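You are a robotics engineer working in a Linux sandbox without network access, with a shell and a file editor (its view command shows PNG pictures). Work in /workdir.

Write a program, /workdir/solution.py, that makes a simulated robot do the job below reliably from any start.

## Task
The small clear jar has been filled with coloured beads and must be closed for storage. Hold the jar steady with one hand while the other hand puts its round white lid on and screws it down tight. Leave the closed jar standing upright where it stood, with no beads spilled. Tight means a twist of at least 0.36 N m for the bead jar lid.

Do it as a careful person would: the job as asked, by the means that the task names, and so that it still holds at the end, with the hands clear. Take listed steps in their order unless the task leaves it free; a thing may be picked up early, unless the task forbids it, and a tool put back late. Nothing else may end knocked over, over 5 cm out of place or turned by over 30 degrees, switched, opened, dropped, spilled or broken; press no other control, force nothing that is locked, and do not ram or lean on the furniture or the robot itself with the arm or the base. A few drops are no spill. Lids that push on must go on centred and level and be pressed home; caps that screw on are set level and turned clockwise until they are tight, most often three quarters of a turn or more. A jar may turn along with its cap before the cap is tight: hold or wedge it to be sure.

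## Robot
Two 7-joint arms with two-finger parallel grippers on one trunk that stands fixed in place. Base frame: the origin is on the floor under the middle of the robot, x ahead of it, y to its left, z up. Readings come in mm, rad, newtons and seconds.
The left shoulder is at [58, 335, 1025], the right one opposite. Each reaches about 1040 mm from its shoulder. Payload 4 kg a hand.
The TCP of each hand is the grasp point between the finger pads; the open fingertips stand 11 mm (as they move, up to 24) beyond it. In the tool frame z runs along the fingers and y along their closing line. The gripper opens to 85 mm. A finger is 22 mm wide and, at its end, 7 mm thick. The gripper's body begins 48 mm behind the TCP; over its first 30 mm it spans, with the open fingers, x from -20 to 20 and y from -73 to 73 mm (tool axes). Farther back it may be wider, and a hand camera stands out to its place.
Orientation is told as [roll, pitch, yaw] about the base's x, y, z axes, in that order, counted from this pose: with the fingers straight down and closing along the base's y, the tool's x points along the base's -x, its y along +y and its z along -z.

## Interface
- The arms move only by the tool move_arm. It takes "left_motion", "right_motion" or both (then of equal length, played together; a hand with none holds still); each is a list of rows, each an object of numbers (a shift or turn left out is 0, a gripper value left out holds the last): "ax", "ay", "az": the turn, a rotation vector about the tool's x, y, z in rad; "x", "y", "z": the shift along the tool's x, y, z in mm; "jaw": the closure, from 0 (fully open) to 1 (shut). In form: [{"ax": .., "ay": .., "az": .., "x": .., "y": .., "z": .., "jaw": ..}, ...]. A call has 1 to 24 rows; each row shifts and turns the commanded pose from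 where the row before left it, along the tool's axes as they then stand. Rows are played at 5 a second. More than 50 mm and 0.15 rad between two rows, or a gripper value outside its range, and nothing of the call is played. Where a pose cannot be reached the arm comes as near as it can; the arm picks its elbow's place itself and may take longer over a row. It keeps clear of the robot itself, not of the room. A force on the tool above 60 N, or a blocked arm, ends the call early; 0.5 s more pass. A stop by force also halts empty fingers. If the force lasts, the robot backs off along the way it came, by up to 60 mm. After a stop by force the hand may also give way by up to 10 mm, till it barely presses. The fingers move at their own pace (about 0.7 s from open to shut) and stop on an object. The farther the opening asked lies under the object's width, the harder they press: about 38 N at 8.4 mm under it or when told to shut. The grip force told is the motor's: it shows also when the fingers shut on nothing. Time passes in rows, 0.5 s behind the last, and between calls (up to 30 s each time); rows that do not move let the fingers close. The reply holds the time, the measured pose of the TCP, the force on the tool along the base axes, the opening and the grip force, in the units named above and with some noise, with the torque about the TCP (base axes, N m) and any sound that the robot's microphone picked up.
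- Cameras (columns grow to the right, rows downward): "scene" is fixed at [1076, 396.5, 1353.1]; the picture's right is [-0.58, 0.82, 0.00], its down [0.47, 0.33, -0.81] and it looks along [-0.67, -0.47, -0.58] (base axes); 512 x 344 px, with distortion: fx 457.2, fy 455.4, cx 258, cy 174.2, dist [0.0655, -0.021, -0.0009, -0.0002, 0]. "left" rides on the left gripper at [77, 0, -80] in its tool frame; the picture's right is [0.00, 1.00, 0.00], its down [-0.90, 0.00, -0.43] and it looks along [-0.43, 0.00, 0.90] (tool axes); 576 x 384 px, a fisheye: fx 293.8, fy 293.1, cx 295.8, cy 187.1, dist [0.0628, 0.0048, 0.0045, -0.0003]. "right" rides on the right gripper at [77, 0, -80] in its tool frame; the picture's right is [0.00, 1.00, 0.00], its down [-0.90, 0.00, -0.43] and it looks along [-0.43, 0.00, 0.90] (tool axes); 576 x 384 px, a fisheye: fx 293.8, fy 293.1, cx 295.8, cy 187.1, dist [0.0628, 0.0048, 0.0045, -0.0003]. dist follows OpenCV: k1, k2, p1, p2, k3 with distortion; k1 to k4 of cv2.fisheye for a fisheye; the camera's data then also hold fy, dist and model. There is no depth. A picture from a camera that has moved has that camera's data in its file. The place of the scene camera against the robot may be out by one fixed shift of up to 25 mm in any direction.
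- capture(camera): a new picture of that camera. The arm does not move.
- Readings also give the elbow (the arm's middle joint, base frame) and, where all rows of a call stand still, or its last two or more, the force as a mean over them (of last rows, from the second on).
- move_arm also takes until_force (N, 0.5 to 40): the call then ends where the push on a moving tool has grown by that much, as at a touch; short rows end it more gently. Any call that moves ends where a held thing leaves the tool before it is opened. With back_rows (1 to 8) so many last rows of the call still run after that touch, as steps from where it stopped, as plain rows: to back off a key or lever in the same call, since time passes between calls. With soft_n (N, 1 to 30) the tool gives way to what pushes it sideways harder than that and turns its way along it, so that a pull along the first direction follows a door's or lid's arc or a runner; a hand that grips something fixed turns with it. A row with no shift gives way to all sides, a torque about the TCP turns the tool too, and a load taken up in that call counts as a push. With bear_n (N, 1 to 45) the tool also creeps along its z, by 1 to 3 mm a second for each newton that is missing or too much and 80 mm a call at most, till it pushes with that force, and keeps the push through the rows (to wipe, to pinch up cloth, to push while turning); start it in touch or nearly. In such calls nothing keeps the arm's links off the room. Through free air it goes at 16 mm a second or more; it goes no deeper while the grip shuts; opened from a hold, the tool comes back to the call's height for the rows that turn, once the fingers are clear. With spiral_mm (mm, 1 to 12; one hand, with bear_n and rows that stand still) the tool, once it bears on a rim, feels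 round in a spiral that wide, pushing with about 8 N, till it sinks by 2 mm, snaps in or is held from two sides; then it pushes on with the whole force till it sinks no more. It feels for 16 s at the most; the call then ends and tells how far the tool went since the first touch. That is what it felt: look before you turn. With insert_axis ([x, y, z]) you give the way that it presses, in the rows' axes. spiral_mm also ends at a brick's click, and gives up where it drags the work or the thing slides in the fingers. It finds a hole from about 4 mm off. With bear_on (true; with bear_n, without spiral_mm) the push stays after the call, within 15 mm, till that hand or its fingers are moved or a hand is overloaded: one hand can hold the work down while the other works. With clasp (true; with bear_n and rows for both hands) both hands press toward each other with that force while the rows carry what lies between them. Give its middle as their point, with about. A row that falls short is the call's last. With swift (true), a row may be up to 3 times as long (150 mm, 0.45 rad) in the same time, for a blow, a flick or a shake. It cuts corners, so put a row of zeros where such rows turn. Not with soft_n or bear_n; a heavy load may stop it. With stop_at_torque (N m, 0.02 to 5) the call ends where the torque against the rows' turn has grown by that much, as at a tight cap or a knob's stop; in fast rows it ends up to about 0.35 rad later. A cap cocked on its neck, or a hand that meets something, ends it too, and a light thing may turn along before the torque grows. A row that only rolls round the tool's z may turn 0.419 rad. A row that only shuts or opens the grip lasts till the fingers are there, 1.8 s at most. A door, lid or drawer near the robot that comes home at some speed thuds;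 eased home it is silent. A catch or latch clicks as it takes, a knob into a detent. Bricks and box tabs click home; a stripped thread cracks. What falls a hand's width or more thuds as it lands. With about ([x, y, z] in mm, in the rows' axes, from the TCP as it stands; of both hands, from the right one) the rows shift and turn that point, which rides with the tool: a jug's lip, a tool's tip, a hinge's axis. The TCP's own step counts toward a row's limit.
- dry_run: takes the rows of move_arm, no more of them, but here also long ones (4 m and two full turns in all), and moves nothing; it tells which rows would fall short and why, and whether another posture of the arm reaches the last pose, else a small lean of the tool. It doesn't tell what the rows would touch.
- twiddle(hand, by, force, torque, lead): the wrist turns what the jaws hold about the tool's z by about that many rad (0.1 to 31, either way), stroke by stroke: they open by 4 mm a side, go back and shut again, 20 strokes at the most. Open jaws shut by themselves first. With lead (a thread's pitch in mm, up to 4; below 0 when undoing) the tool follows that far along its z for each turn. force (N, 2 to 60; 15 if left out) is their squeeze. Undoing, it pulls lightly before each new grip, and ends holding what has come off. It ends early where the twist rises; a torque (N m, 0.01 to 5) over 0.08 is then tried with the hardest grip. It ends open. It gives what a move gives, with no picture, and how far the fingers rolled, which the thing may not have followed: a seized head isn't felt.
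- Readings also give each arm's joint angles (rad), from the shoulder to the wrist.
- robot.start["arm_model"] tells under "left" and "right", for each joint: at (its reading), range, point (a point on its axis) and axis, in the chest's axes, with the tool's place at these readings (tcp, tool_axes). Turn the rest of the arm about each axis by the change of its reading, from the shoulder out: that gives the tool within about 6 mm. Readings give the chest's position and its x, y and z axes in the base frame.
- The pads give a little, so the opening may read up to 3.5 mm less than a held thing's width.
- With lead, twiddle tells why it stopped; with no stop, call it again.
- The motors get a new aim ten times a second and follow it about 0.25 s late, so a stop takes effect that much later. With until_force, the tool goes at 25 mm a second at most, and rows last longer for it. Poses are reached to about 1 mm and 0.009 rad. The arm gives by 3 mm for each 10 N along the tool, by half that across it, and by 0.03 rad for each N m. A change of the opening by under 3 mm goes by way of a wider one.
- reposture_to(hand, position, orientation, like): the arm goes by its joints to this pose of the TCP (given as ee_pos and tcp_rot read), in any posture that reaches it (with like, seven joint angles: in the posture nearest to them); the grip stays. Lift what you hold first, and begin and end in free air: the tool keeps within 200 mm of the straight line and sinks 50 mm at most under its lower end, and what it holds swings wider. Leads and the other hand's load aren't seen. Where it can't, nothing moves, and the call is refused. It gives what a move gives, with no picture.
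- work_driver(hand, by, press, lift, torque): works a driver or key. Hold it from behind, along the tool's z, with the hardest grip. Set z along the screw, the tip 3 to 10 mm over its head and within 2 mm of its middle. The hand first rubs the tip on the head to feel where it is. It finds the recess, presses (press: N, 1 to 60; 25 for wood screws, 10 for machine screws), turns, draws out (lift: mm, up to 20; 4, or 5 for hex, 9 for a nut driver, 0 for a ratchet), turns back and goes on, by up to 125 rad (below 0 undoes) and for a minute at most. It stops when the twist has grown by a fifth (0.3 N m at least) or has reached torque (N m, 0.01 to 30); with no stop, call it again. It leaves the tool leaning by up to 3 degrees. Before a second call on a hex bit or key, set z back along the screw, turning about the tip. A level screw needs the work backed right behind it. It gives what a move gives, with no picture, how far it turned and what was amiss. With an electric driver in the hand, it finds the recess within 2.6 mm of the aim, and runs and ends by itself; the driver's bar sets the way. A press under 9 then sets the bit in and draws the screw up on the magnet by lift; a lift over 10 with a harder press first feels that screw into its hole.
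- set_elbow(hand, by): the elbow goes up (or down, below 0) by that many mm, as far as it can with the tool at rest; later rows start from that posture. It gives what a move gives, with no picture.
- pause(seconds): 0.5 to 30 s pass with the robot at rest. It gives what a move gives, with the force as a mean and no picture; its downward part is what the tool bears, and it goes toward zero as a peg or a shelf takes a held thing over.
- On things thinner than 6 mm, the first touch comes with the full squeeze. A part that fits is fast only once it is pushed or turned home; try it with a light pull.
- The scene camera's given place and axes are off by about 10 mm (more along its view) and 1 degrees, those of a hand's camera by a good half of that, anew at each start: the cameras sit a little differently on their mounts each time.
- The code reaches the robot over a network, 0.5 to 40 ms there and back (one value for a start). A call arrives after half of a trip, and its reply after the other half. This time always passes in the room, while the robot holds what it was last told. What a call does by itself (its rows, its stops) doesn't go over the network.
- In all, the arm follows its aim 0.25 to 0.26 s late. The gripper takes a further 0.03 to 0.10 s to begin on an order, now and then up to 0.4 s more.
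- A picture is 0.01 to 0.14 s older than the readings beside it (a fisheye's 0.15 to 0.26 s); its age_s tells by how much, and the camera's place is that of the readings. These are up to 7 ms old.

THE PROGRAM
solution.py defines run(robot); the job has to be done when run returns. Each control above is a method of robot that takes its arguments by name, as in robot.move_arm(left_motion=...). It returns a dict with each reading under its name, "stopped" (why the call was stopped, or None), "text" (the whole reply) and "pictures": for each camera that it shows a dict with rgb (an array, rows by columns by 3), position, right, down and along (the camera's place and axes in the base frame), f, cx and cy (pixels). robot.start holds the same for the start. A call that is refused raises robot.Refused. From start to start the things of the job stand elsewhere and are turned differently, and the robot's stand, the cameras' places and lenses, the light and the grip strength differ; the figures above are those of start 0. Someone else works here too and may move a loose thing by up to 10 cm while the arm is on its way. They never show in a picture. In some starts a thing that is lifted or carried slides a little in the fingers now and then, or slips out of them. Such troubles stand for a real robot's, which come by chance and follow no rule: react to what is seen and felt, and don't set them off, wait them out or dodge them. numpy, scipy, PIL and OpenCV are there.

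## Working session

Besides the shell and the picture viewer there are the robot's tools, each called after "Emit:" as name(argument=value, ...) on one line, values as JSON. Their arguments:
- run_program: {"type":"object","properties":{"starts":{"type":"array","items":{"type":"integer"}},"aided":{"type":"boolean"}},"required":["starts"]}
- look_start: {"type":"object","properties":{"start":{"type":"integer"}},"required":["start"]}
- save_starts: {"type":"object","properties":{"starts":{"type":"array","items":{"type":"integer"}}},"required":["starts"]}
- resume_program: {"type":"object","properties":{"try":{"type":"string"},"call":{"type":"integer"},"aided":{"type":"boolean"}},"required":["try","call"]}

Start 0 reads:
time_s: 0.0
left_ee_pos: [470.8, 271.5, 1041.2]
left_tcp_rot: [0.001, 0.0, 0.0]
left_ft_force: [0.5, -0.4, -0.1]
left_wrist_torque: [-0.01, 0.0, -0.01]
left_width: 85.3
left_finger_force: 0.1
left_joint angles: [-0.328, 0.333, -0.646, 1.545, 0.204, 1.332, 2.803]
left_elbow: [187.8, 378.9, 1424.6]
right_ee_pos: [441.3, -129.5, 1056.3]
right_tcp_rot: [0.0, 0.0, 0.0]
right_ft_force: [0.0, 0.0, 1.0]
right_wrist_torque: [0.01, -0.01, 0.03]
right_width: 85.3
right_finger_force: 0.0
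right_joint angles: [0.016, 0.37, -0.679, 1.456, 0.232, 1.398, 2.44]
right_elbow: [210.8, -337.6, 1417.4]
chest position: [0.1, 0.0, 1024.8]
chest axes: [[1.0, -0.0002, 0.0], [0.0002, 1.0, 0.0], [0.0, 0.0, 1.0]]
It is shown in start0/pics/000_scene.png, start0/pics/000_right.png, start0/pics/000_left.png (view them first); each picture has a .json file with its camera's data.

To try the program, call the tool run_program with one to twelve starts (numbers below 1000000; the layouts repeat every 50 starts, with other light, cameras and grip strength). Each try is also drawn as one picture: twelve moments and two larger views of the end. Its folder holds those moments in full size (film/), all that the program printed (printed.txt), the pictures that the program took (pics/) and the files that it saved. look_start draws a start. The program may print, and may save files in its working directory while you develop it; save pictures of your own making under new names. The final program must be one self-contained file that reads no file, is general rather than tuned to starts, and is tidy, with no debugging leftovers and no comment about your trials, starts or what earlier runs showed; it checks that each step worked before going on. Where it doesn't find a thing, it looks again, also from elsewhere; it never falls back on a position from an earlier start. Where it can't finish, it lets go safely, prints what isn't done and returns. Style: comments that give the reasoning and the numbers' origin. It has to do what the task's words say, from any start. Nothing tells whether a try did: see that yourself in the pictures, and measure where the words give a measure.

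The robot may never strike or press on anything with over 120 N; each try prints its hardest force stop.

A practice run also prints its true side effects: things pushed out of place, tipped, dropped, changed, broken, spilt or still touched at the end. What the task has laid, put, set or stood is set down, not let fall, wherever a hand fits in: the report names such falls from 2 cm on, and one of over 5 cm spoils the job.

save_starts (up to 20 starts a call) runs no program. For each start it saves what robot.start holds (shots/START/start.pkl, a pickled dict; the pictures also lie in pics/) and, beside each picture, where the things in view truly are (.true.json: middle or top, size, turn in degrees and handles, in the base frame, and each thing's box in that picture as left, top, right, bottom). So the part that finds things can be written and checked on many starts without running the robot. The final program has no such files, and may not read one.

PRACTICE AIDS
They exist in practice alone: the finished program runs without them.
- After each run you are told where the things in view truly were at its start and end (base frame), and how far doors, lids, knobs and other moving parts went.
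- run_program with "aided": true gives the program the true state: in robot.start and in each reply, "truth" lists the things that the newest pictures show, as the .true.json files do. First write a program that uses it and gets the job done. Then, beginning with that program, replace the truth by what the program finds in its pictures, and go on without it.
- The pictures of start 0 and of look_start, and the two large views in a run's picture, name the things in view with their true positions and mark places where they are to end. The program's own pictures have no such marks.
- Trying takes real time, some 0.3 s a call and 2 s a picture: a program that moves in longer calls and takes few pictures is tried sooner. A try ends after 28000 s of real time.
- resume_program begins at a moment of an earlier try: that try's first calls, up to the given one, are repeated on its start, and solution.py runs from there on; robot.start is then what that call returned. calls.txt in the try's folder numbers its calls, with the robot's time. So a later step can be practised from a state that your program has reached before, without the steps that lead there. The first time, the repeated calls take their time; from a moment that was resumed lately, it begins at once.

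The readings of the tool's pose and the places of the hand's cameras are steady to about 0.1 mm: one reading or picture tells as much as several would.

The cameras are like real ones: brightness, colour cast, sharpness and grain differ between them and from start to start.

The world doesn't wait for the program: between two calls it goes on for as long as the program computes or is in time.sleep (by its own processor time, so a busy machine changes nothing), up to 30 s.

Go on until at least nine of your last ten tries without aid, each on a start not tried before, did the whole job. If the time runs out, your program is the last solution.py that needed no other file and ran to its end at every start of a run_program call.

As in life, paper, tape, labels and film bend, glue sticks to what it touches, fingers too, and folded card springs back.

```bash
cd /workdir; ls -laR . | head -50; cat start0/pics/*.json; nproc; free -g; python3 -c "import cv2, scipy, numpy; print(cv2.__version__, scipy.__version__, numpy.__version__)"
```

```text
.:
total 16
drwxr-xr-x  4 agent agent 4096 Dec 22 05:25 .
drwxr-xr-x 22 root  root  4096 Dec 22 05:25 ..
drwxr-xr-x  2 agent agent 4096 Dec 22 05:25 pics
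drwxr-xr-x  3 agent agent 4096 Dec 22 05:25 start0

./pics:
total 8
drwxr-xr-x 2 agent agent 4096 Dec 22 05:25 .
drwxr-xr-x 4 agent agent 4096 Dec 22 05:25 ..

./start0:
total 12
drwxr-xr-x 3 agent agent 4096 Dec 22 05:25 .
drwxr-xr-x 4 agent agent 4096 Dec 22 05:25 ..
drwxr-xr-x 2 agent agent 4096 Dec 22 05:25 pics

./start0/pics:
total 708
drwxr-xr-x 2 agent agent   4096 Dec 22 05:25 .
drwxr-xr-x 3 agent agent   4096 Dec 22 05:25 ..
-rw-r--r-- 1 agent agent    270 Jan  1  1970 000_left.json
-rw-r--r-- 1 agent agent 241456 Jan  1  1970 000_left.png
-rw-r--r-- 1 agent agent    272 Jan  1  1970 000_right.json
-rw-r--r-- 1 agent agent 242864 Jan  1  1970 000_right.png
-rw-r--r-- 1 agent agent    276 Jan  1  1970 000_scene.json
-rw-r--r-- 1 agent agent 213941 Jan  1  1970 000_scene.png
{"position": [393.3, 272.4, 1121.1], "right": [0.002, 1.0, -0.0006], "down": [0.9027, -0.0015, 0.4303], "along": [0.4303, -0.0014, -0.9027], "f": 293.8, "cx": 295.8, "cy": 187.1, "fy": 293.1, "dist": [0.0628, 0.0048, 0.0045, -0.0003], "model": "fisheye", "age_s": 0.177}{"position": [365.7, -130.2, 1136.8], "right": [0.0024, 1.0, -0.0003], "down": [0.9025, -0.0021, 0.4307], "along": [0.4307, -0.0013, -0.9025], "f": 293.8, "cx": 295.8, "cy": 187.1, "fy": 293.1, "dist": [0.0628, 0.0048, 0.0045, -0.0003], "model": "fisheye", "age_s": 0.221}{"position": [1076.0, 396.5, 1353.1], "right": [-0.5758, 0.8176, 0.0], "down": [0.4741, 0.3339, -0.8147], "along": [-0.6661, -0.4691, -0.5799], "f": 457.2, "cx": 258.0, "cy": 174.2, "fy": 455.4, "dist": [0.0655, -0.021, -0.0009, -0.0002, 0], "model": "radial", "age_s": 0.043}2
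               total        used        free      shared  buff/cache   available
Mem:               3           0           3           0           0           3
Swap:              0           0           0
4.12.0 1.16.1 2.3.5
```

View /workdir/start0/pics/000_scene.png

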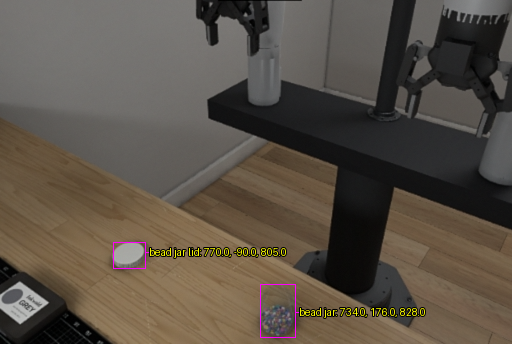

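View /workdir/start0/pics/000_right.png

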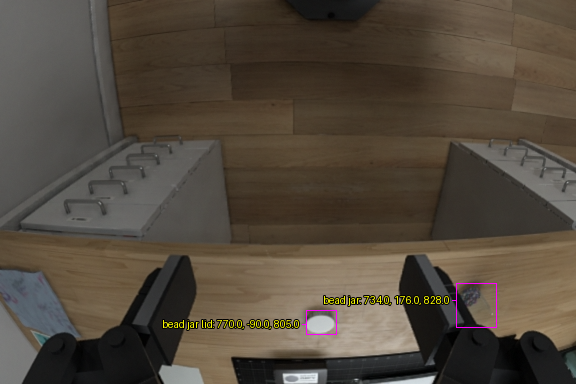

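View /workdir/start0/pics/000_left.png

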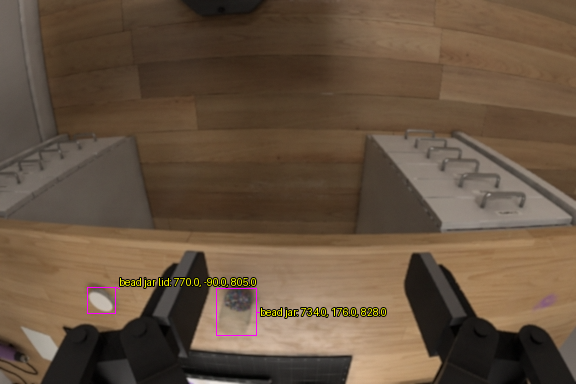

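Emit:
save_starts(starts=[0,1,2,3,4,5,6,7,8,9,10,11,12,13,14,15,16,17,18,19])

```text
shots/0: start.pkl, pics/000_scene.true.json, pics/000_right.true.json, pics/000_left.true.json
shots/1: start.pkl, pics/000_scene.true.json, pics/000_right.true.json, pics/000_left.true.json
shots/2: start.pkl, pics/000_scene.true.json, pics/000_right.true.json, pics/000_left.true.json
shots/3: start.pkl, pics/000_scene.true.json, pics/000_right.true.json, pics/000_left.true.json
shots/4: start.pkl, pics/000_scene.true.json, pics/000_right.true.json, pics/000_left.true.json
shots/5: start.pkl, pics/000_scene.true.json, pics/000_right.true.json, pics/000_left.true.json
shots/6: start.pkl, pics/000_scene.true.json, pics/000_right.true.json, pics/000_left.true.json
shots/7: start.pkl, pics/000_scene.true.json, pics/000_right.true.json, pics/000_left.true.json
shots/8: start.pkl, pics/000_scene.true.json, pics/000_right.true.json, pics/000_left.true.json
shots/9: start.pkl, pics/000_scene.true.json, pics/000_right.true.json, pics/000_left.true.json
shots/10: start.pkl, pics/000_scene.true.json, pics/000_right.true.json, pics/000_left.true.json
shots/11: start.pkl, pics/000_scene.true.json, pics/000_right.true.json, pics/000_left.true.json
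shots/12: start.pkl, pics/000_scene.true.json, pics/000_right.true.json, pics/000_left.true.json
shots/13: start.pkl, pics/000_scene.true.json, pics/000_right.true.json, pics/000_left.true.json
shots/14: start.pkl, pics/000_scene.true.json, pics/000_right.true.json, pics/000_left.true.json
shots/15: start.pkl, pics/000_scene.true.json, pics/000_right.true.json, pics/000_left.true.json
shots/16: start.pkl, pics/000_scene.true.json, pics/000_right.true.json, pics/000_left.true.json
shots/17: start.pkl, pics/000_scene.true.json, pics/000_right.true.json, pics/000_left.true.json
shots/18: start.pkl, pics/000_scene.true.json, pics/000_right.true.json, pics/000_left.true.json
shots/19: start.pkl, pics/000_scene.true.json, pics/000_right.true.json, pics/000_left.true.json
```

```bash
cd /workdir; cat shots/0/pics/000_scene.true.json; echo; python3 -c "
import pickle, json, numpy as np
s=pickle.load(open('shots/0/start.pkl','rb'))
def show(d,ind=0):
    for k,v in d.items():
        if isinstance(v,dict):
            print(' '*ind,k); show(v,ind+2)
        elif isinstance(v,np.ndarray) and v.size>20: print(' '*ind,k,v.shape,v.dtype)
        else: print(' '*ind,k,repr(v))
show(s)
"

```

```text
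{"time_s": 0.0, "things": [{"name": "bead jar", "centre": [734.0, 176.0, 828.0], "size": [48.0, 48.0, 56.0], "yaw": 58.0, "tilt": 0, "foot_top_z": [800.0, 856.0], "box": [260, 284, 295, 337]}, {"name": "bead jar lid", "centre": [770.0, -90.0, 805.0], "size": [49.0, 49.0, 11.0], "yaw": -90.0, "tilt": 0, "foot_top_z": [800.0, 811.0], "box": [113, 242, 145, 268]}]}
 stopped None
 text 'time_s: 0.0\nleft_ee_pos: [470.8, 271.5, 1041.2]\nleft_tcp_rot: [0.001, 0.0, 0.0]\nleft_ft_force: [0.5, -0.4, -0.1]\nleft_wrist_torque: [-0.01, 0.0, -0.01]\nleft_width: 85.3\nleft_finger_force: 0.1\nleft_joint angles: [-0.328, 0.333, -0.646, 1.545, 0.204, 1.332, 2.803]\nleft_elbow: [187.8, 378.9, 1424.6]\nright_ee_pos: [441.3, -129.5, 1056.3]\nright_tcp_rot: [0.0, 0.0, 0.0]\nright_ft_force: [0.0, 0.0, 1.0]\nright_wrist_torque: [0.01, -0.01, 0.03]\nright_width: 85.3\nright_finger_force: 0.0\nright_joint angles: [0.016, 0.37, -0.679, 1.456, 0.232, 1.398, 2.44]\nright_elbow: [210.8, -337.6, 1417.4]\nchest position: [0.1, 0.0, 1024.8]\nchest axes: [[1.0, -0.0002, 0.0], [0.0002, 1.0, 0.0], [0.0, 0.0, 1.0]]'
 time_s 0.0
 left_ee_pos [470.8, 271.5, 1041.2]
 left_tcp_rot [0.001, 0.0, 0.0]
 left_ft_force [0.5, -0.4, -0.1]
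 left_wrist_torque [-0.01, 0.0, -0.01]
 left_width 85.3
 left_finger_force 0.1
 left_joint angles [-0.328, 0.333, -0.646, 1.545, 0.204, 1.332, 2.803]
 left_elbow [187.8, 378.9, 1424.6]
 right_ee_pos [441.3, -129.5, 1056.3]
 right_tcp_rot [0.0, 0.0, 0.0]
 right_ft_force [0.0, 0.0, 1.0]
 right_wrist_torque [0.01, -0.01, 0.03]
 right_width 85.3
 right_finger_force 0.0
 right_joint angles [0.016, 0.37, -0.679, 1.456, 0.232, 1.398, 2.44]
 right_elbow [210.8, -337.6, 1417.4]
 chest position [0.1, 0.0, 1024.8]
 chest axes [[1.0, -0.0002, 0.0], [0.0002, 1.0, 0.0], [0.0, 0.0, 1.0]]
 pictures
   scene
     position array([1076. ,  396.5, 1353.1])
     right array([-0.5758,  0.8176,  0.    ])
     down array([ 0.4741,  0.3339, -0.8147])
     along array([-0.6661, -0.4691, -0.5799])
     f 457.2
     cx 258.0
     cy 174.2
     fy 455.4
     dist array([ 0.0655, -0.021 , -0.0009, -0.0002,  0.    ])
     model 'radial'
     age_s 0.043
     rgb (344, 512, 3) uint8
   right
     position array([ 365.7, -130.2, 1136.8])
     right array([ 2.4e-03,  1.0e+00, -3.0e-04])
     down array([ 0.9025, -0.0021,  0.4307])
     along array([ 0.4307, -0.0013, -0.9025])
     f 293.8
     cx 295.8
     cy 187.1
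     fy 293.1
     dist array([ 0.0628,  0.0048,  0.0045, -0.0003])
     model 'fisheye'
     age_s 0.221
     rgb (384, 576, 3) uint8
   left
     position array([ 393.3,  272.4, 1121.1])
     right array([ 2.e-03,  1.e+00, -6.e-04])
     down array([ 0.9027, -0.0015,  0.4303])
     along array([ 0.4303, -0.0014, -0.9027])
     f 293.8
     cx 295.8
     cy 187.1
     fy 293.1
     dist array([ 0.0628,  0.0048,  0.0045, -0.0003])
     model 'fisheye'
     age_s 0.177
     rgb (384, 576, 3) uint8
 arm_model
   left
     at [-0.32812, 0.33301, -0.64577, 1.54479, 0.20385, 1.33221, 2.8023]
     range [[-3.05433, 3.05433], [-2.19911, 2.19911], [-3.05433, 3.05433], [0.03491, 2.53073], [-3.05433, 3.05433], [-2.04204, 2.04204], [-3.05433, 3.05433]]
     point [[60.0, 330.0, -128.4], [58.3, 335.1, 0.0], [121.3, 363.3, 198.8], [184.6, 379.5, 398.9], [373.8, 306.0, 350.9], [470.8, 271.6, 325.8], [470.7, 271.4, 158.4]]
     axis [[0.0, 0.0, -1.0], [-0.3222, 0.9467, 0.0], [0.3094, 0.1053, 0.9451], [0.281, 0.9393, -0.1967], [0.9162, -0.3236, -0.2365], [0.333, 0.9429, 0.0001], [0.0, 0.0001, -1.0]]
     slides [False, False, False, False, False, False, False]
     tcp [470.7, 271.5, 16.3]
     tool_axes [[-1.0, 0.0002, 0.0], [0.0002, 1.0, 0.0001], [0.0, 0.0001, -1.0]]
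   right
     at [0.01553, 0.37036, -0.67911, 1.45526, 0.23283, 1.39731, 2.4398]
     range [[-3.05433, 3.05433], [-2.19911, 2.19911], [-3.05433, 3.05433], [0.03491, 2.53073], [-3.05433, 3.05433], [-2.04204, 2.04204], [-3.05433, 3.05433]]
     point [[60.0, -330.0, -128.4], [60.1, -335.4, 0.0], [136.3, -340.6, 196.1], [208.6, -334.5, 393.7], [361.7, -197.1, 359.2], [441.3, -129.6, 341.0], [441.2, -129.4, 173.5]]
     axis [[0.0, 0.0, 1.0], [-0.0155, 0.9999, 0.0], [-0.3619, -0.0056, -0.9322], [-0.5976, 0.7689, 0.2273], [-0.7525, -0.6357, 0.1723], [-0.6453, 0.7639, 0.0001], [-0.0001, -0.0003, 1.0]]
     slides [False, False, False, False, False, False, False]
     tcp [441.2, -129.4, 31.5]
     tool_axes [[-1.0, 0.0003, -0.0001], [0.0003, 1.0, 0.0003], [0.0001, 0.0003, -1.0]]
```

Emit:
save_starts(starts=[20,21,22,23,24,25,26,27,28,29])

```text
shots/20: start.pkl, pics/000_scene.true.json, pics/000_right.true.json, pics/000_left.true.json
shots/21: start.pkl, pics/000_scene.true.json, pics/000_right.true.json, pics/000_left.true.json
shots/22: start.pkl, pics/000_scene.true.json, pics/000_right.true.json, pics/000_left.true.json
shots/23: start.pkl, pics/000_scene.true.json, pics/000_right.true.json, pics/000_left.true.json
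shots/24: start.pkl, pics/000_scene.true.json, pics/000_right.true.json, pics/000_left.true.json
shots/25: start.pkl, pics/000_scene.true.json, pics/000_right.true.json, pics/000_left.true.json
shots/26: start.pkl, pics/000_scene.true.json, pics/000_right.true.json, pics/000_left.true.json
shots/27: start.pkl, pics/000_scene.true.json, pics/000_right.true.json, pics/000_left.true.json
shots/28: start.pkl, pics/000_scene.true.json, pics/000_right.true.json, pics/000_left.true.json
shots/29: start.pkl, pics/000_scene.true.json, pics/000_right.true.json, pics/000_left.true.json
```

```bash
cd /workdir; cat > lst.py <<'E'
import pickle, json, numpy as np, glob, os, cv2
ids=sorted(int(x) for x in os.listdir('shots'))
for i in ids:
    s=pickle.load(open(f'shots/{i}/start.pkl','rb'))
    th={}
    seen={}
    for c in ['scene','left','right']:
        t=json.load(open(f'shots/{i}/pics/000_{c}.true.json'))
        for x in t['things']:
            th[x['name']]=x; seen.setdefault(x['name'],[]).append(c[0])
    print(i,[(k,v['centre'],v['size'],v['foot_top_z'],''.join(seen[k])) for k,v in th.items()],s['left_ee_pos'],s['right_ee_pos'],s['pictures']['scene']['position'], s['chest position'])
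for c in ['scene','left','right']:
  for k in range(0,len(ids),12):
    ims=[cv2.resize(cv2.imread(f'shots/{i}/pics/000_{c}.png'),(480,320)) for i in ids[k:k+12]]
    while len(ims)<12: ims.append(ims[0]*0)
    cv2.imwrite(f'/tmp/m_{c}_{k}.png',np.vstack([np.hstack(ims[j:j+4]) for j in range(0,12,4)]))
E
python3 lst.py
```

```text
0 [('bead jar', [734.0, 176.0, 828.0], [48.0, 48.0, 56.0], [800.0, 856.0], 'slr'), ('bead jar lid', [770.0, -90.0, 805.0], [49.0, 49.0, 11.0], [800.0, 811.0], 'slr')] [470.8, 271.5, 1041.2] [441.3, -129.5, 1056.3] [1076.   396.5 1353.1] [0.1, 0.0, 1024.8]
1 [('bead jar', [904.0, 147.0, 828.0], [48.0, 48.0, 56.0], [800.0, 856.0], 'slr')] [391.1, 241.8, 1137.7] [435.7, -146.7, 1126.5] [1045.   380.  1578.6] [0.1, -0.0, 1024.7]
2 [('bead jar', [932.0, 249.0, 828.0], [48.0, 48.0, 56.0], [800.0, 856.0], 'slr')] [476.2, 261.9, 1049.0] [448.5, -102.0, 1069.7] [ 994.1  465.  1562.5] [0.0, 0.0, 1024.6]
3 [('bead jar', [714.0, 228.0, 828.0], [48.0, 48.0, 56.0], [800.0, 856.0], 'slr'), ('bead jar lid', [770.0, -90.0, 805.0], [49.0, 49.0, 11.0], [800.0, 811.0], 'slr')] [456.2, 295.6, 1070.1] [452.4, -81.6, 1110.2] [1037.9  365.3 1448.4] [-0.1, -0.0, 1024.7]
4 [('bead jar', [872.0, 130.0, 828.0], [48.0, 48.0, 56.0], [800.0, 856.0], 'slr')] [408.8, 210.1, 1087.4] [430.6, -161.0, 1071.4] [ 799.4  507.1 1525.6] [-0.1, -0.2, 1024.8]
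5 [('bead jar', [759.0, -34.0, 828.0], [48.0, 48.0, 56.0], [800.0, 856.0], 'slr')] [447.3, 106.0, 1071.3] [453.6, -299.4, 1109.6] [1348.6  -51.9 1809.4] [0.0, 0.1, 1024.9]
6 [('bead jar', [908.0, 58.0, 828.0], [48.0, 48.0, 56.0], [800.0, 856.0], 'slr')] [424.2, 177.7, 1116.3] [409.0, -210.2, 1121.2] [1217.  -341.9 1419.9] [0.1, -0.0, 1025.0]
7 [('bead jar', [892.0, -122.0, 828.0], [48.0, 48.0, 56.0], [800.0, 856.0], 'slr')] [438.6, 138.0, 1067.7] [397.8, -231.7, 1136.0] [ 784.9  535.5 1467.3] [-0.1, -0.0, 1024.7]
8 [('bead jar', [929.0, 256.0, 828.0], [48.0, 48.0, 56.0], [800.0, 856.0], 'slr')] [479.1, 256.2, 1034.8] [446.7, -108.8, 1096.3] [1108.8 -407.6 1384.3] [-0.1, -0.1, 1024.9]
9 [('bead jar', [889.0, -139.0, 828.0], [48.0, 48.0, 56.0], [800.0, 856.0], 'slr')] [370.7, 63.7, 1128.3] [403.6, -220.6, 1103.0] [ 855.6 -651.  1425.7] [0.0, -0.1, 1024.9]
10 [('bead jar', [922.0, 149.0, 828.0], [48.0, 48.0, 56.0], [800.0, 856.0], 'slr'), ('bead jar lid', [870.0, -140.0, 805.0], [49.0, 49.0, 11.0], [800.0, 811.0], 'slr')] [507.2, 195.1, 1032.8] [499.6, -213.6, 1034.1] [ 968.5  407.5 1524. ] [-0.1, 0.0, 1024.8]
11 [('bead jar', [744.0, -168.0, 828.0], [48.0, 48.0, 56.0], [800.0, 856.0], 'slr'), ('bead jar lid', [770.0, -90.0, 805.0], [49.0, 49.0, 11.0], [800.0, 811.0], 'slr')] [449.2, 98.2, 1041.6] [405.0, -218.3, 1111.7] [1029.2  168.8 1461.8] [0.1, 0.1, 1024.8]
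12 [('bead jar', [682.0, 92.0, 828.0], [48.0, 48.0, 56.0], [800.0, 856.0], 'slr'), ('bead jar lid', [770.0, -90.0, 805.0], [49.0, 49.0, 11.0], [800.0, 811.0], 'slr')] [490.8, 233.3, 1039.0] [440.5, -131.3, 1059.1] [ 847.9  431.2 1473.2] [-0.1, -0.0, 1024.6]
13 [('bead jar', [798.0, -119.0, 828.0], [48.0, 48.0, 56.0], [800.0, 856.0], 'slr')] [434.2, 151.4, 1069.8] [454.2, -299.0, 1101.5] [1190.2  190.4 1412.7] [0.0, 0.3, 1025.0]
14 [('bead jar', [849.0, 76.0, 828.0], [48.0, 48.0, 56.0], [800.0, 856.0], 'slr')] [433.2, 154.0, 1122.3] [419.5, -188.7, 1079.9] [ 768.5  443.5 1525.4] [0.1, 0.1, 1024.7]
15 [('bead jar', [870.0, 44.0, 828.0], [48.0, 48.0, 56.0], [800.0, 856.0], 'slr')] [497.7, 218.6, 1037.2] [417.5, -192.7, 1123.4] [ 772.3 -552.  1476.4] [-0.0, -0.1, 1024.7]
16 [('bead jar', [792.0, 135.0, 828.0], [48.0, 48.0, 56.0], [800.0, 856.0], 'slr'), ('bead jar lid', [770.0, -40.0, 805.0], [49.0, 49.0, 11.0], [800.0, 811.0], 'slr')] [489.3, 236.5, 1071.7] [435.0, -149.0, 1065.9] [1104.6 -223.4 1416.5] [-0.1, -0.2, 1024.8]
17 [('bead jar', [858.0, 208.0, 828.0], [48.0, 48.0, 56.0], [800.0, 856.0], 'slr'), ('bead jar lid', [820.0, -140.0, 805.0], [49.0, 49.0, 11.0], [800.0, 811.0], 'slr')] [402.7, 222.1, 1129.0] [506.0, -198.0, 1045.4] [1165.8  151.4 1523.7] [-0.0, -0.1, 1024.6]
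18 [('bead jar', [893.0, 142.0, 828.0], [48.0, 48.0, 56.0], [800.0, 856.0], 'slr')] [425.4, 174.7, 1133.2] [440.8, -130.6, 1082.5] [1219.  -312.7 1358. ] [-0.1, 0.1, 1024.8]
19 [('bead jar', [899.0, 218.0, 828.0], [48.0, 48.0, 56.0], [800.0, 856.0], 'slr')] [414.9, 198.0, 1106.4] [441.2, -129.5, 1098.3] [ 968.9  616.7 1358. ] [-0.1, -0.0, 1024.9]
20 [('bead jar', [689.0, -107.0, 828.0], [48.0, 48.0, 56.0], [800.0, 856.0], 'slr'), ('bead jar lid', [770.0, -90.0, 805.0], [49.0, 49.0, 11.0], [800.0, 811.0], 'slr')] [453.2, 78.9, 1060.8] [407.9, -212.5, 1115.3] [ 723.   327.8 1519.7] [0.2, -0.0, 1024.9]
21 [('bead jar', [940.0, -67.0, 828.0], [48.0, 48.0, 56.0], [800.0, 856.0], 'slr')] [502.3, 206.9, 1056.7] [468.1, -276.2, 1033.7] [ 745.1  482.3 1549.3] [0.0, -0.1, 1024.8]
22 [('bead jar', [783.0, -184.0, 828.0], [48.0, 48.0, 56.0], [800.0, 856.0], 'slr')] [452.2, 83.0, 1082.6] [455.7, -296.3, 1047.7] [1207.7 -187.6 1367.8] [-0.0, -0.1, 1024.9]
23 [('bead jar', [778.0, 76.0, 828.0], [48.0, 48.0, 56.0], [800.0, 856.0], 'slr')] [479.7, 255.3, 1032.6] [424.4, -176.9, 1062.6] [ 881.   617.3 1367.1] [-0.1, 0.1, 1024.9]
24 [('bead jar', [915.0, 52.0, 828.0], [48.0, 48.0, 56.0], [800.0, 856.0], 'slr')] [425.3, 174.3, 1127.9] [406.6, -214.9, 1141.5] [ 945.7  594.1 1372.3] [0.1, -0.0, 1024.8]
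25 [('bead jar', [706.0, 268.0, 828.0], [48.0, 48.0, 56.0], [800.0, 856.0], 'slr')] [458.4, 292.3, 1100.8] [451.2, -88.6, 1122.7] [ 892.1  538.3 1478.2] [0.1, 0.0, 1024.8]
26 [('bead jar', [792.0, 214.0, 828.0], [48.0, 48.0, 56.0], [800.0, 856.0], 'slr'), ('bead jar lid', [820.0, -40.0, 805.0], [49.0, 49.0, 11.0], [800.0, 811.0], 'slr')] [408.6, 210.8, 1113.4] [448.7, -101.0, 1050.5] [1144.3  228.3 1402.4] [0.0, -0.0, 1024.9]
27 [('bead jar', [738.0, 110.0, 828.0], [48.0, 48.0, 56.0], [800.0, 856.0], 'slr')] [506.2, 198.5, 1035.0] [362.5, -100.8, 1141.8] [1021.7  115.6 1521.4] [-0.0, 0.2, 1024.9]
28 [('bead jar', [753.0, 197.0, 828.0], [48.0, 48.0, 56.0], [800.0, 856.0], 'slr')] [461.5, 287.1, 1074.9] [434.8, -150.3, 1088.8] [1182.1  -52.5 1429.1] [0.0, 0.1, 1024.8]
29 [('bead jar', [875.0, 66.0, 828.0], [48.0, 48.0, 56.0], [800.0, 856.0], 'slr')] [480.3, 254.4, 1064.0] [420.8, -185.7, 1132.4] [1325.    33.8 1378.3] [-0.1, -0.1, 1024.8]
```

View /tmp/m_scene_0.png

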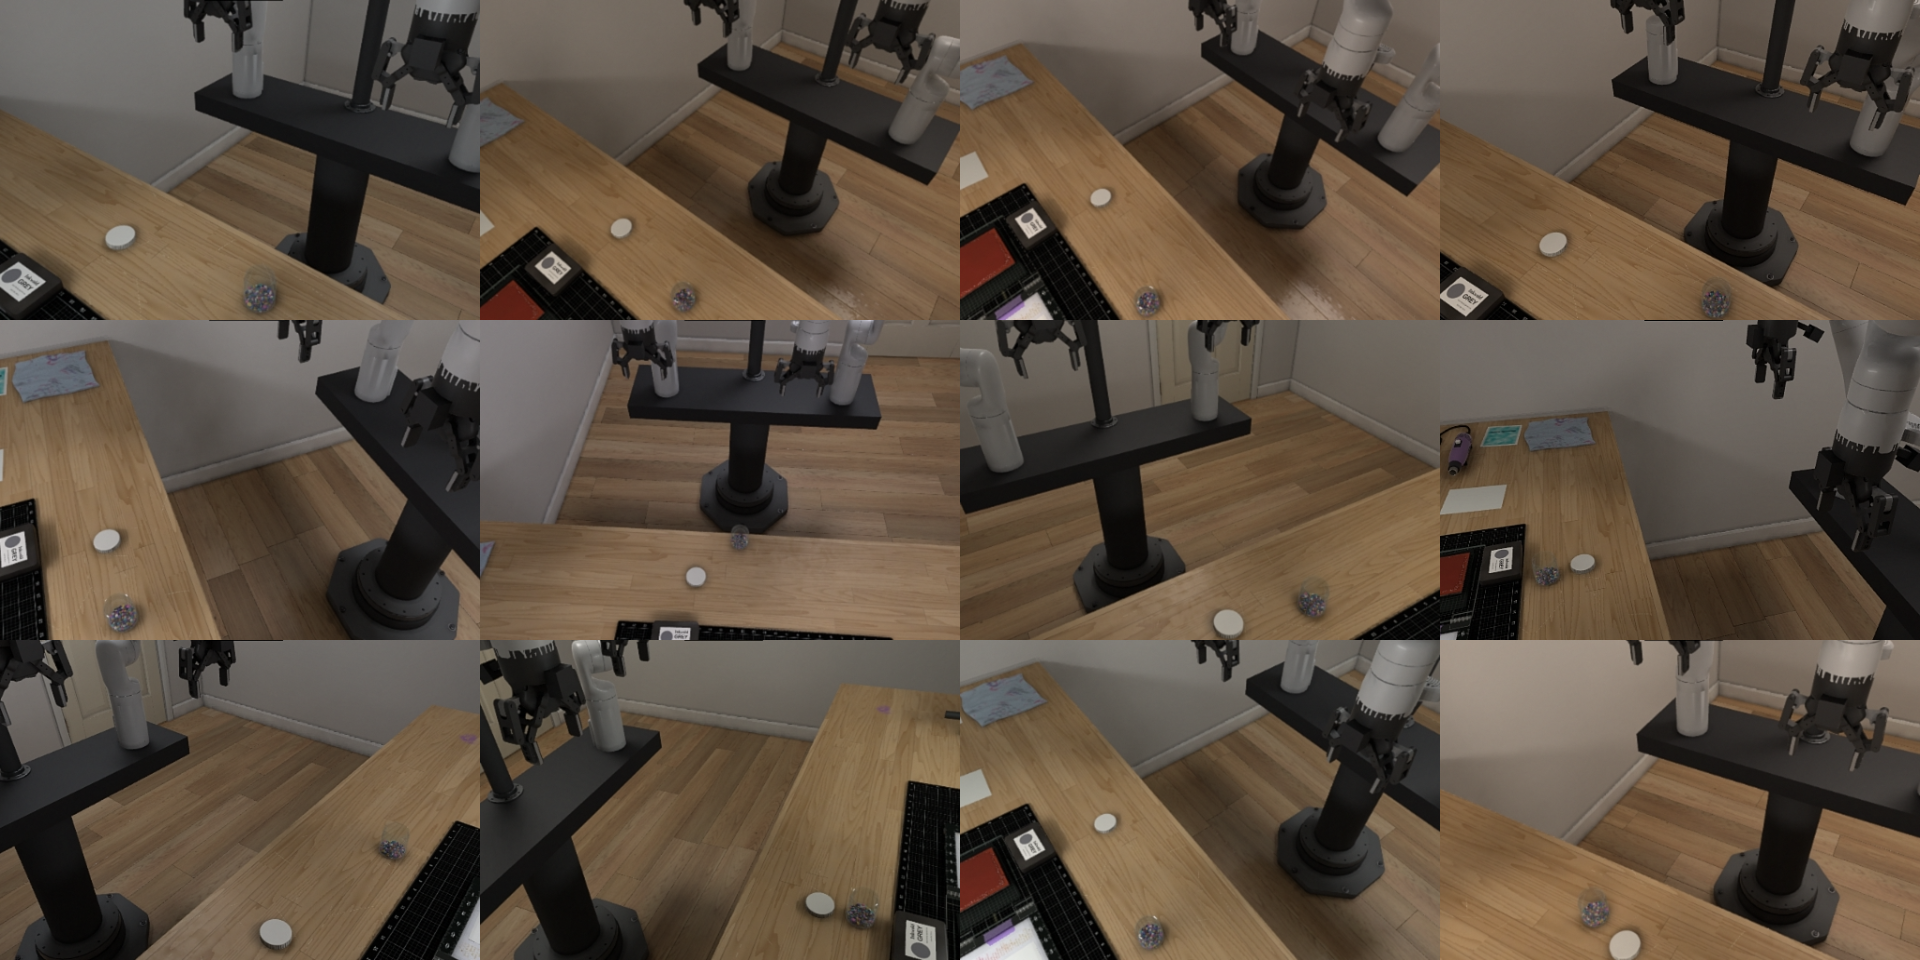

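```bash
cd /workdir; cat shots/1/pics/*.true.json; echo; cat shots/2/pics/*.true.json
```

```text
{"time_s": 0.0, "things": [{"name": "bead jar", "centre": [904.0, 147.0, 828.0], "size": [48.0, 48.0, 56.0], "yaw": -30.0, "tilt": 0, "foot_top_z": [800.0, 856.0], "box": [236, 329, 262, 362]}]}{"time_s": 0.0, "things": [{"name": "bead jar", "centre": [904.0, 147.0, 828.0], "size": [48.0, 48.0, 56.0], "yaw": -30.0, "tilt": 0, "foot_top_z": [800.0, 856.0], "box": [414, 317, 445, 352]}]}{"time_s": 0.0, "things": [{"name": "bead jar", "centre": [904.0, 147.0, 828.0], "size": [48.0, 48.0, 56.0], "yaw": -30.0, "tilt": 0, "foot_top_z": [800.0, 856.0], "box": [203, 302, 230, 336]}]}
{"time_s": 0.0, "things": [{"name": "bead jar", "centre": [932.0, 249.0, 828.0], "size": [48.0, 48.0, 56.0], "yaw": 141.0, "tilt": 0, "foot_top_z": [800.0, 856.0], "box": [277, 353, 303, 389]}]}{"time_s": 0.0, "things": [{"name": "bead jar", "centre": [932.0, 249.0, 828.0], "size": [48.0, 48.0, 56.0], "yaw": 141.0, "tilt": 0, "foot_top_z": [800.0, 856.0]}]}{"time_s": 0.0, "things": [{"name": "bead jar", "centre": [932.0, 249.0, 828.0], "size": [48.0, 48.0, 56.0], "yaw": 141.0, "tilt": 0, "foot_top_z": [800.0, 856.0], "box": [185, 307, 214, 341]}]}
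```

View /tmp/m_right_0.png

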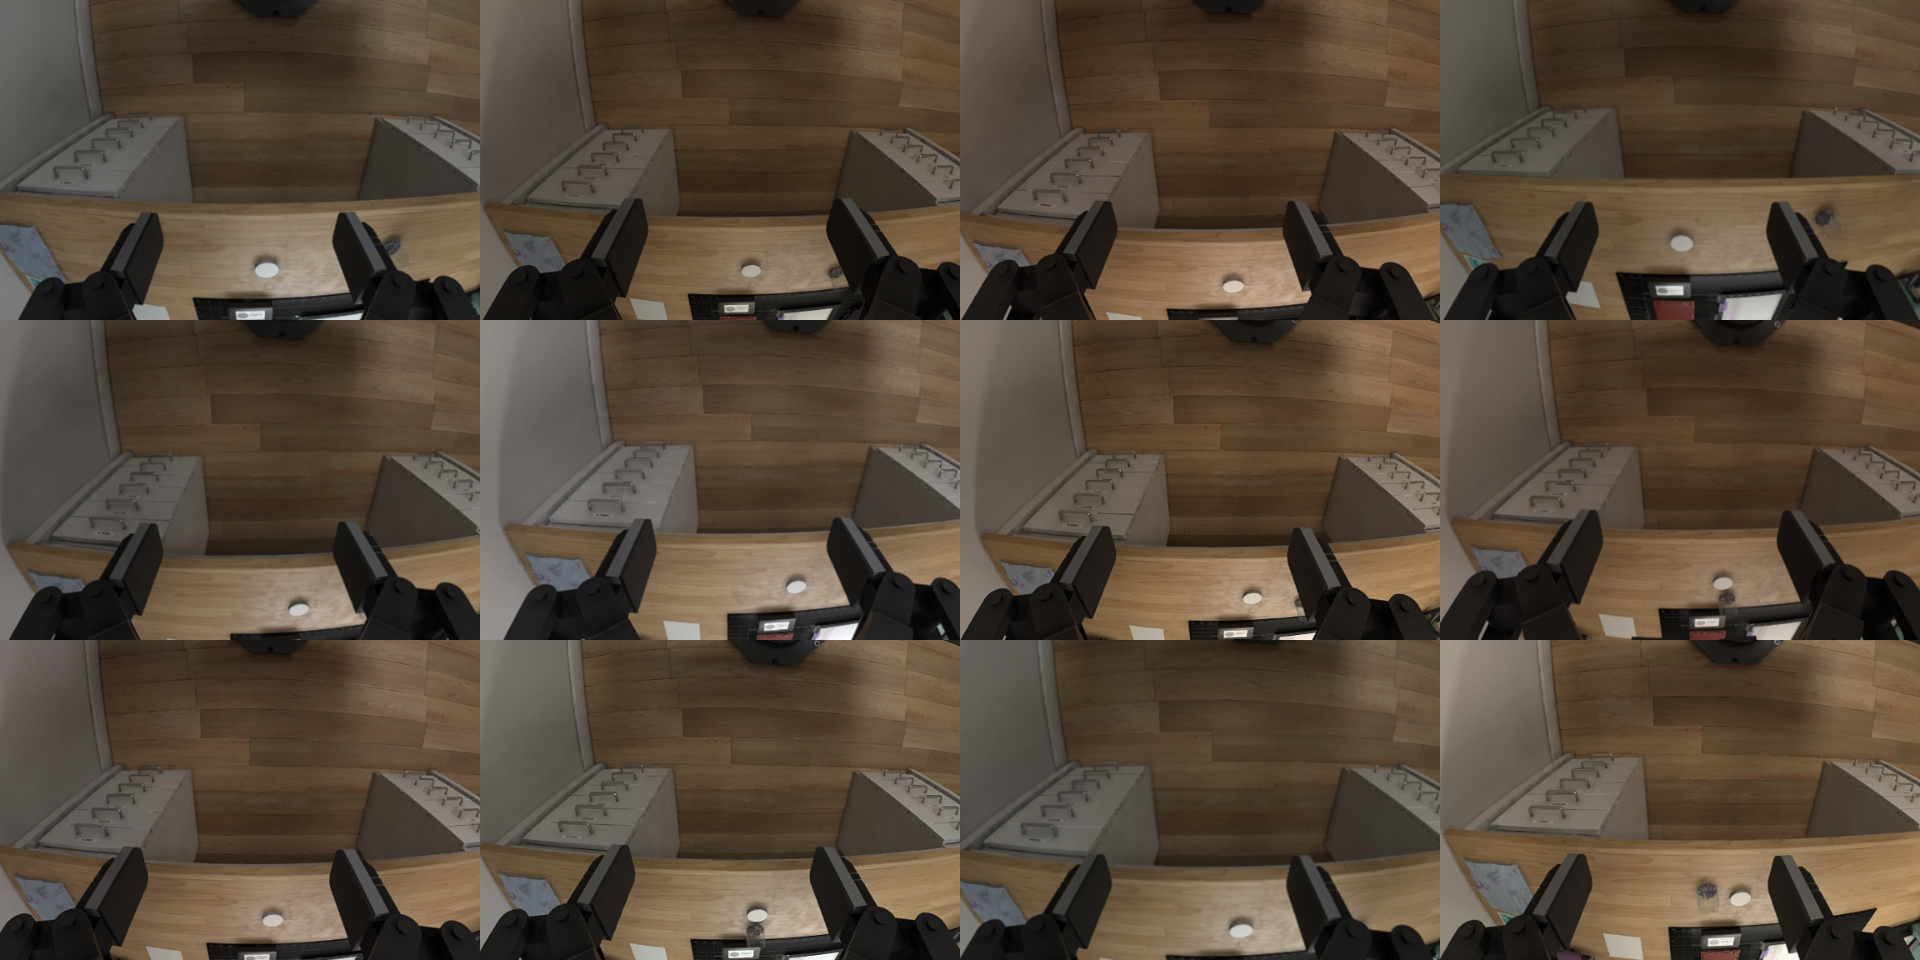

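View /tmp/m_scene_12.png

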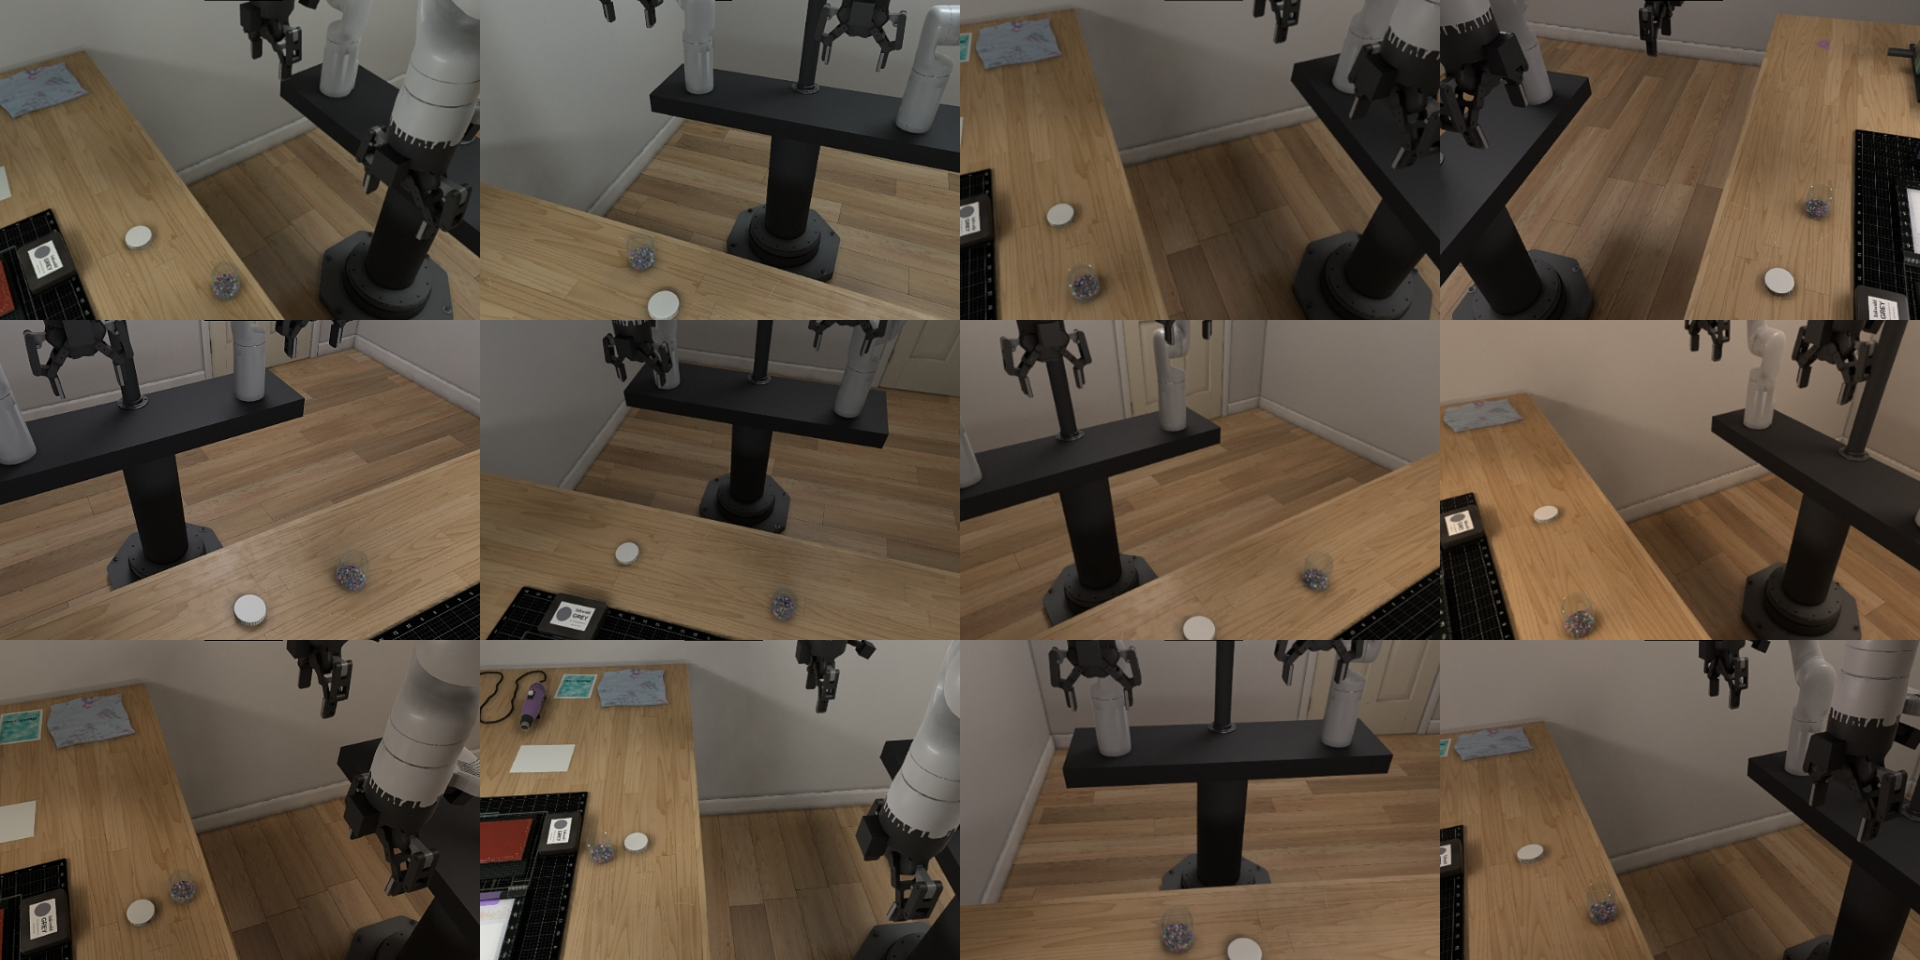

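```bash
mkdir -p /workdir/dev; cd /workdir/dev; cat > cam.py <<'E'
import numpy as np, cv2, pickle, json
def axes(p): return np.array([p['right'],p['down'],p['along']],float)
def project(p,P):
    P=np.asarray(P,float); q=(P-np.asarray(p['position']))@axes(p).T
    d=np.asarray(p['dist'])
    if p['model']=='fisheye':
        r=np.hypot(q[...,0],q[...,1]); th=np.arctan2(r,q[...,2]); t2=th*th
        td=th*(1+t2*(d[0]+t2*(d[1]+t2*(d[2]+t2*d[3])))); s=td/np.maximum(r,1e-9)
        x,y=q[...,0]*s,q[...,1]*s
    else:
        z=np.maximum(q[...,2],1e-3); a,b=q[...,0]/z,q[...,1]/z; r2=np.minimum(a*a+b*b,2); k=1+r2*(d[0]+r2*(d[1]+r2*d[4]))
        x=a*k+2*d[2]*a*b+d[3]*(r2+2*a*a); y=b*k+d[2]*(r2+2*b*b)+2*d[3]*a*b
    return np.stack([p['f']*x+p['cx'],p['fy']*y+p['cy']],-1)
def topdown(p,z,x0,x1,y0,y1,res):
    xs=np.arange(x1,x0,-res); ys=np.arange(y1,y0,-res)
    X,Y=np.meshgrid(xs,ys,indexing='ij'); uv=project(p,np.stack([X,Y,np.full_like(X,z,dtype=float)],-1)).astype(np.float32)
    return cv2.remap(p['rgb'],uv[...,0],uv[...,1],cv2.INTER_LINEAR)
def load(i): return pickle.load(open(f'/workdir/shots/{i}/start.pkl','rb'))
E
python3 -c "
from cam import *
T=[]
for i in range(30):
    s=load(i); im=topdown(s['pictures']['right'],800.,550,1150,-500,450,2.5)[...,::-1].copy()
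    for x in range(600,1150,100): cv2.line(im,(0,int((1150-x)/2.5)),(12,int((1150-x)/2.5)),(0,255,255)); cv2.putText(im,str(x),(14,int((1150-x)/2.5)+4),0,.35,(0,255,255))
    for y in range(-400,450,100): cv2.line(im,(int((450-y)/2.5),230),(int((450-y)/2.5),240),(0,255,255) if y else (0,0,255))
    cv2.putText(im,str(i),(340,15),0,.5,(255,255,255)); T.append(im)
cv2.imwrite('/tmp/a.png',np.vstack([np.hstack(T[j:j+5]) for j in range(0,30,5)]))
"
```

```text
(no output)
```

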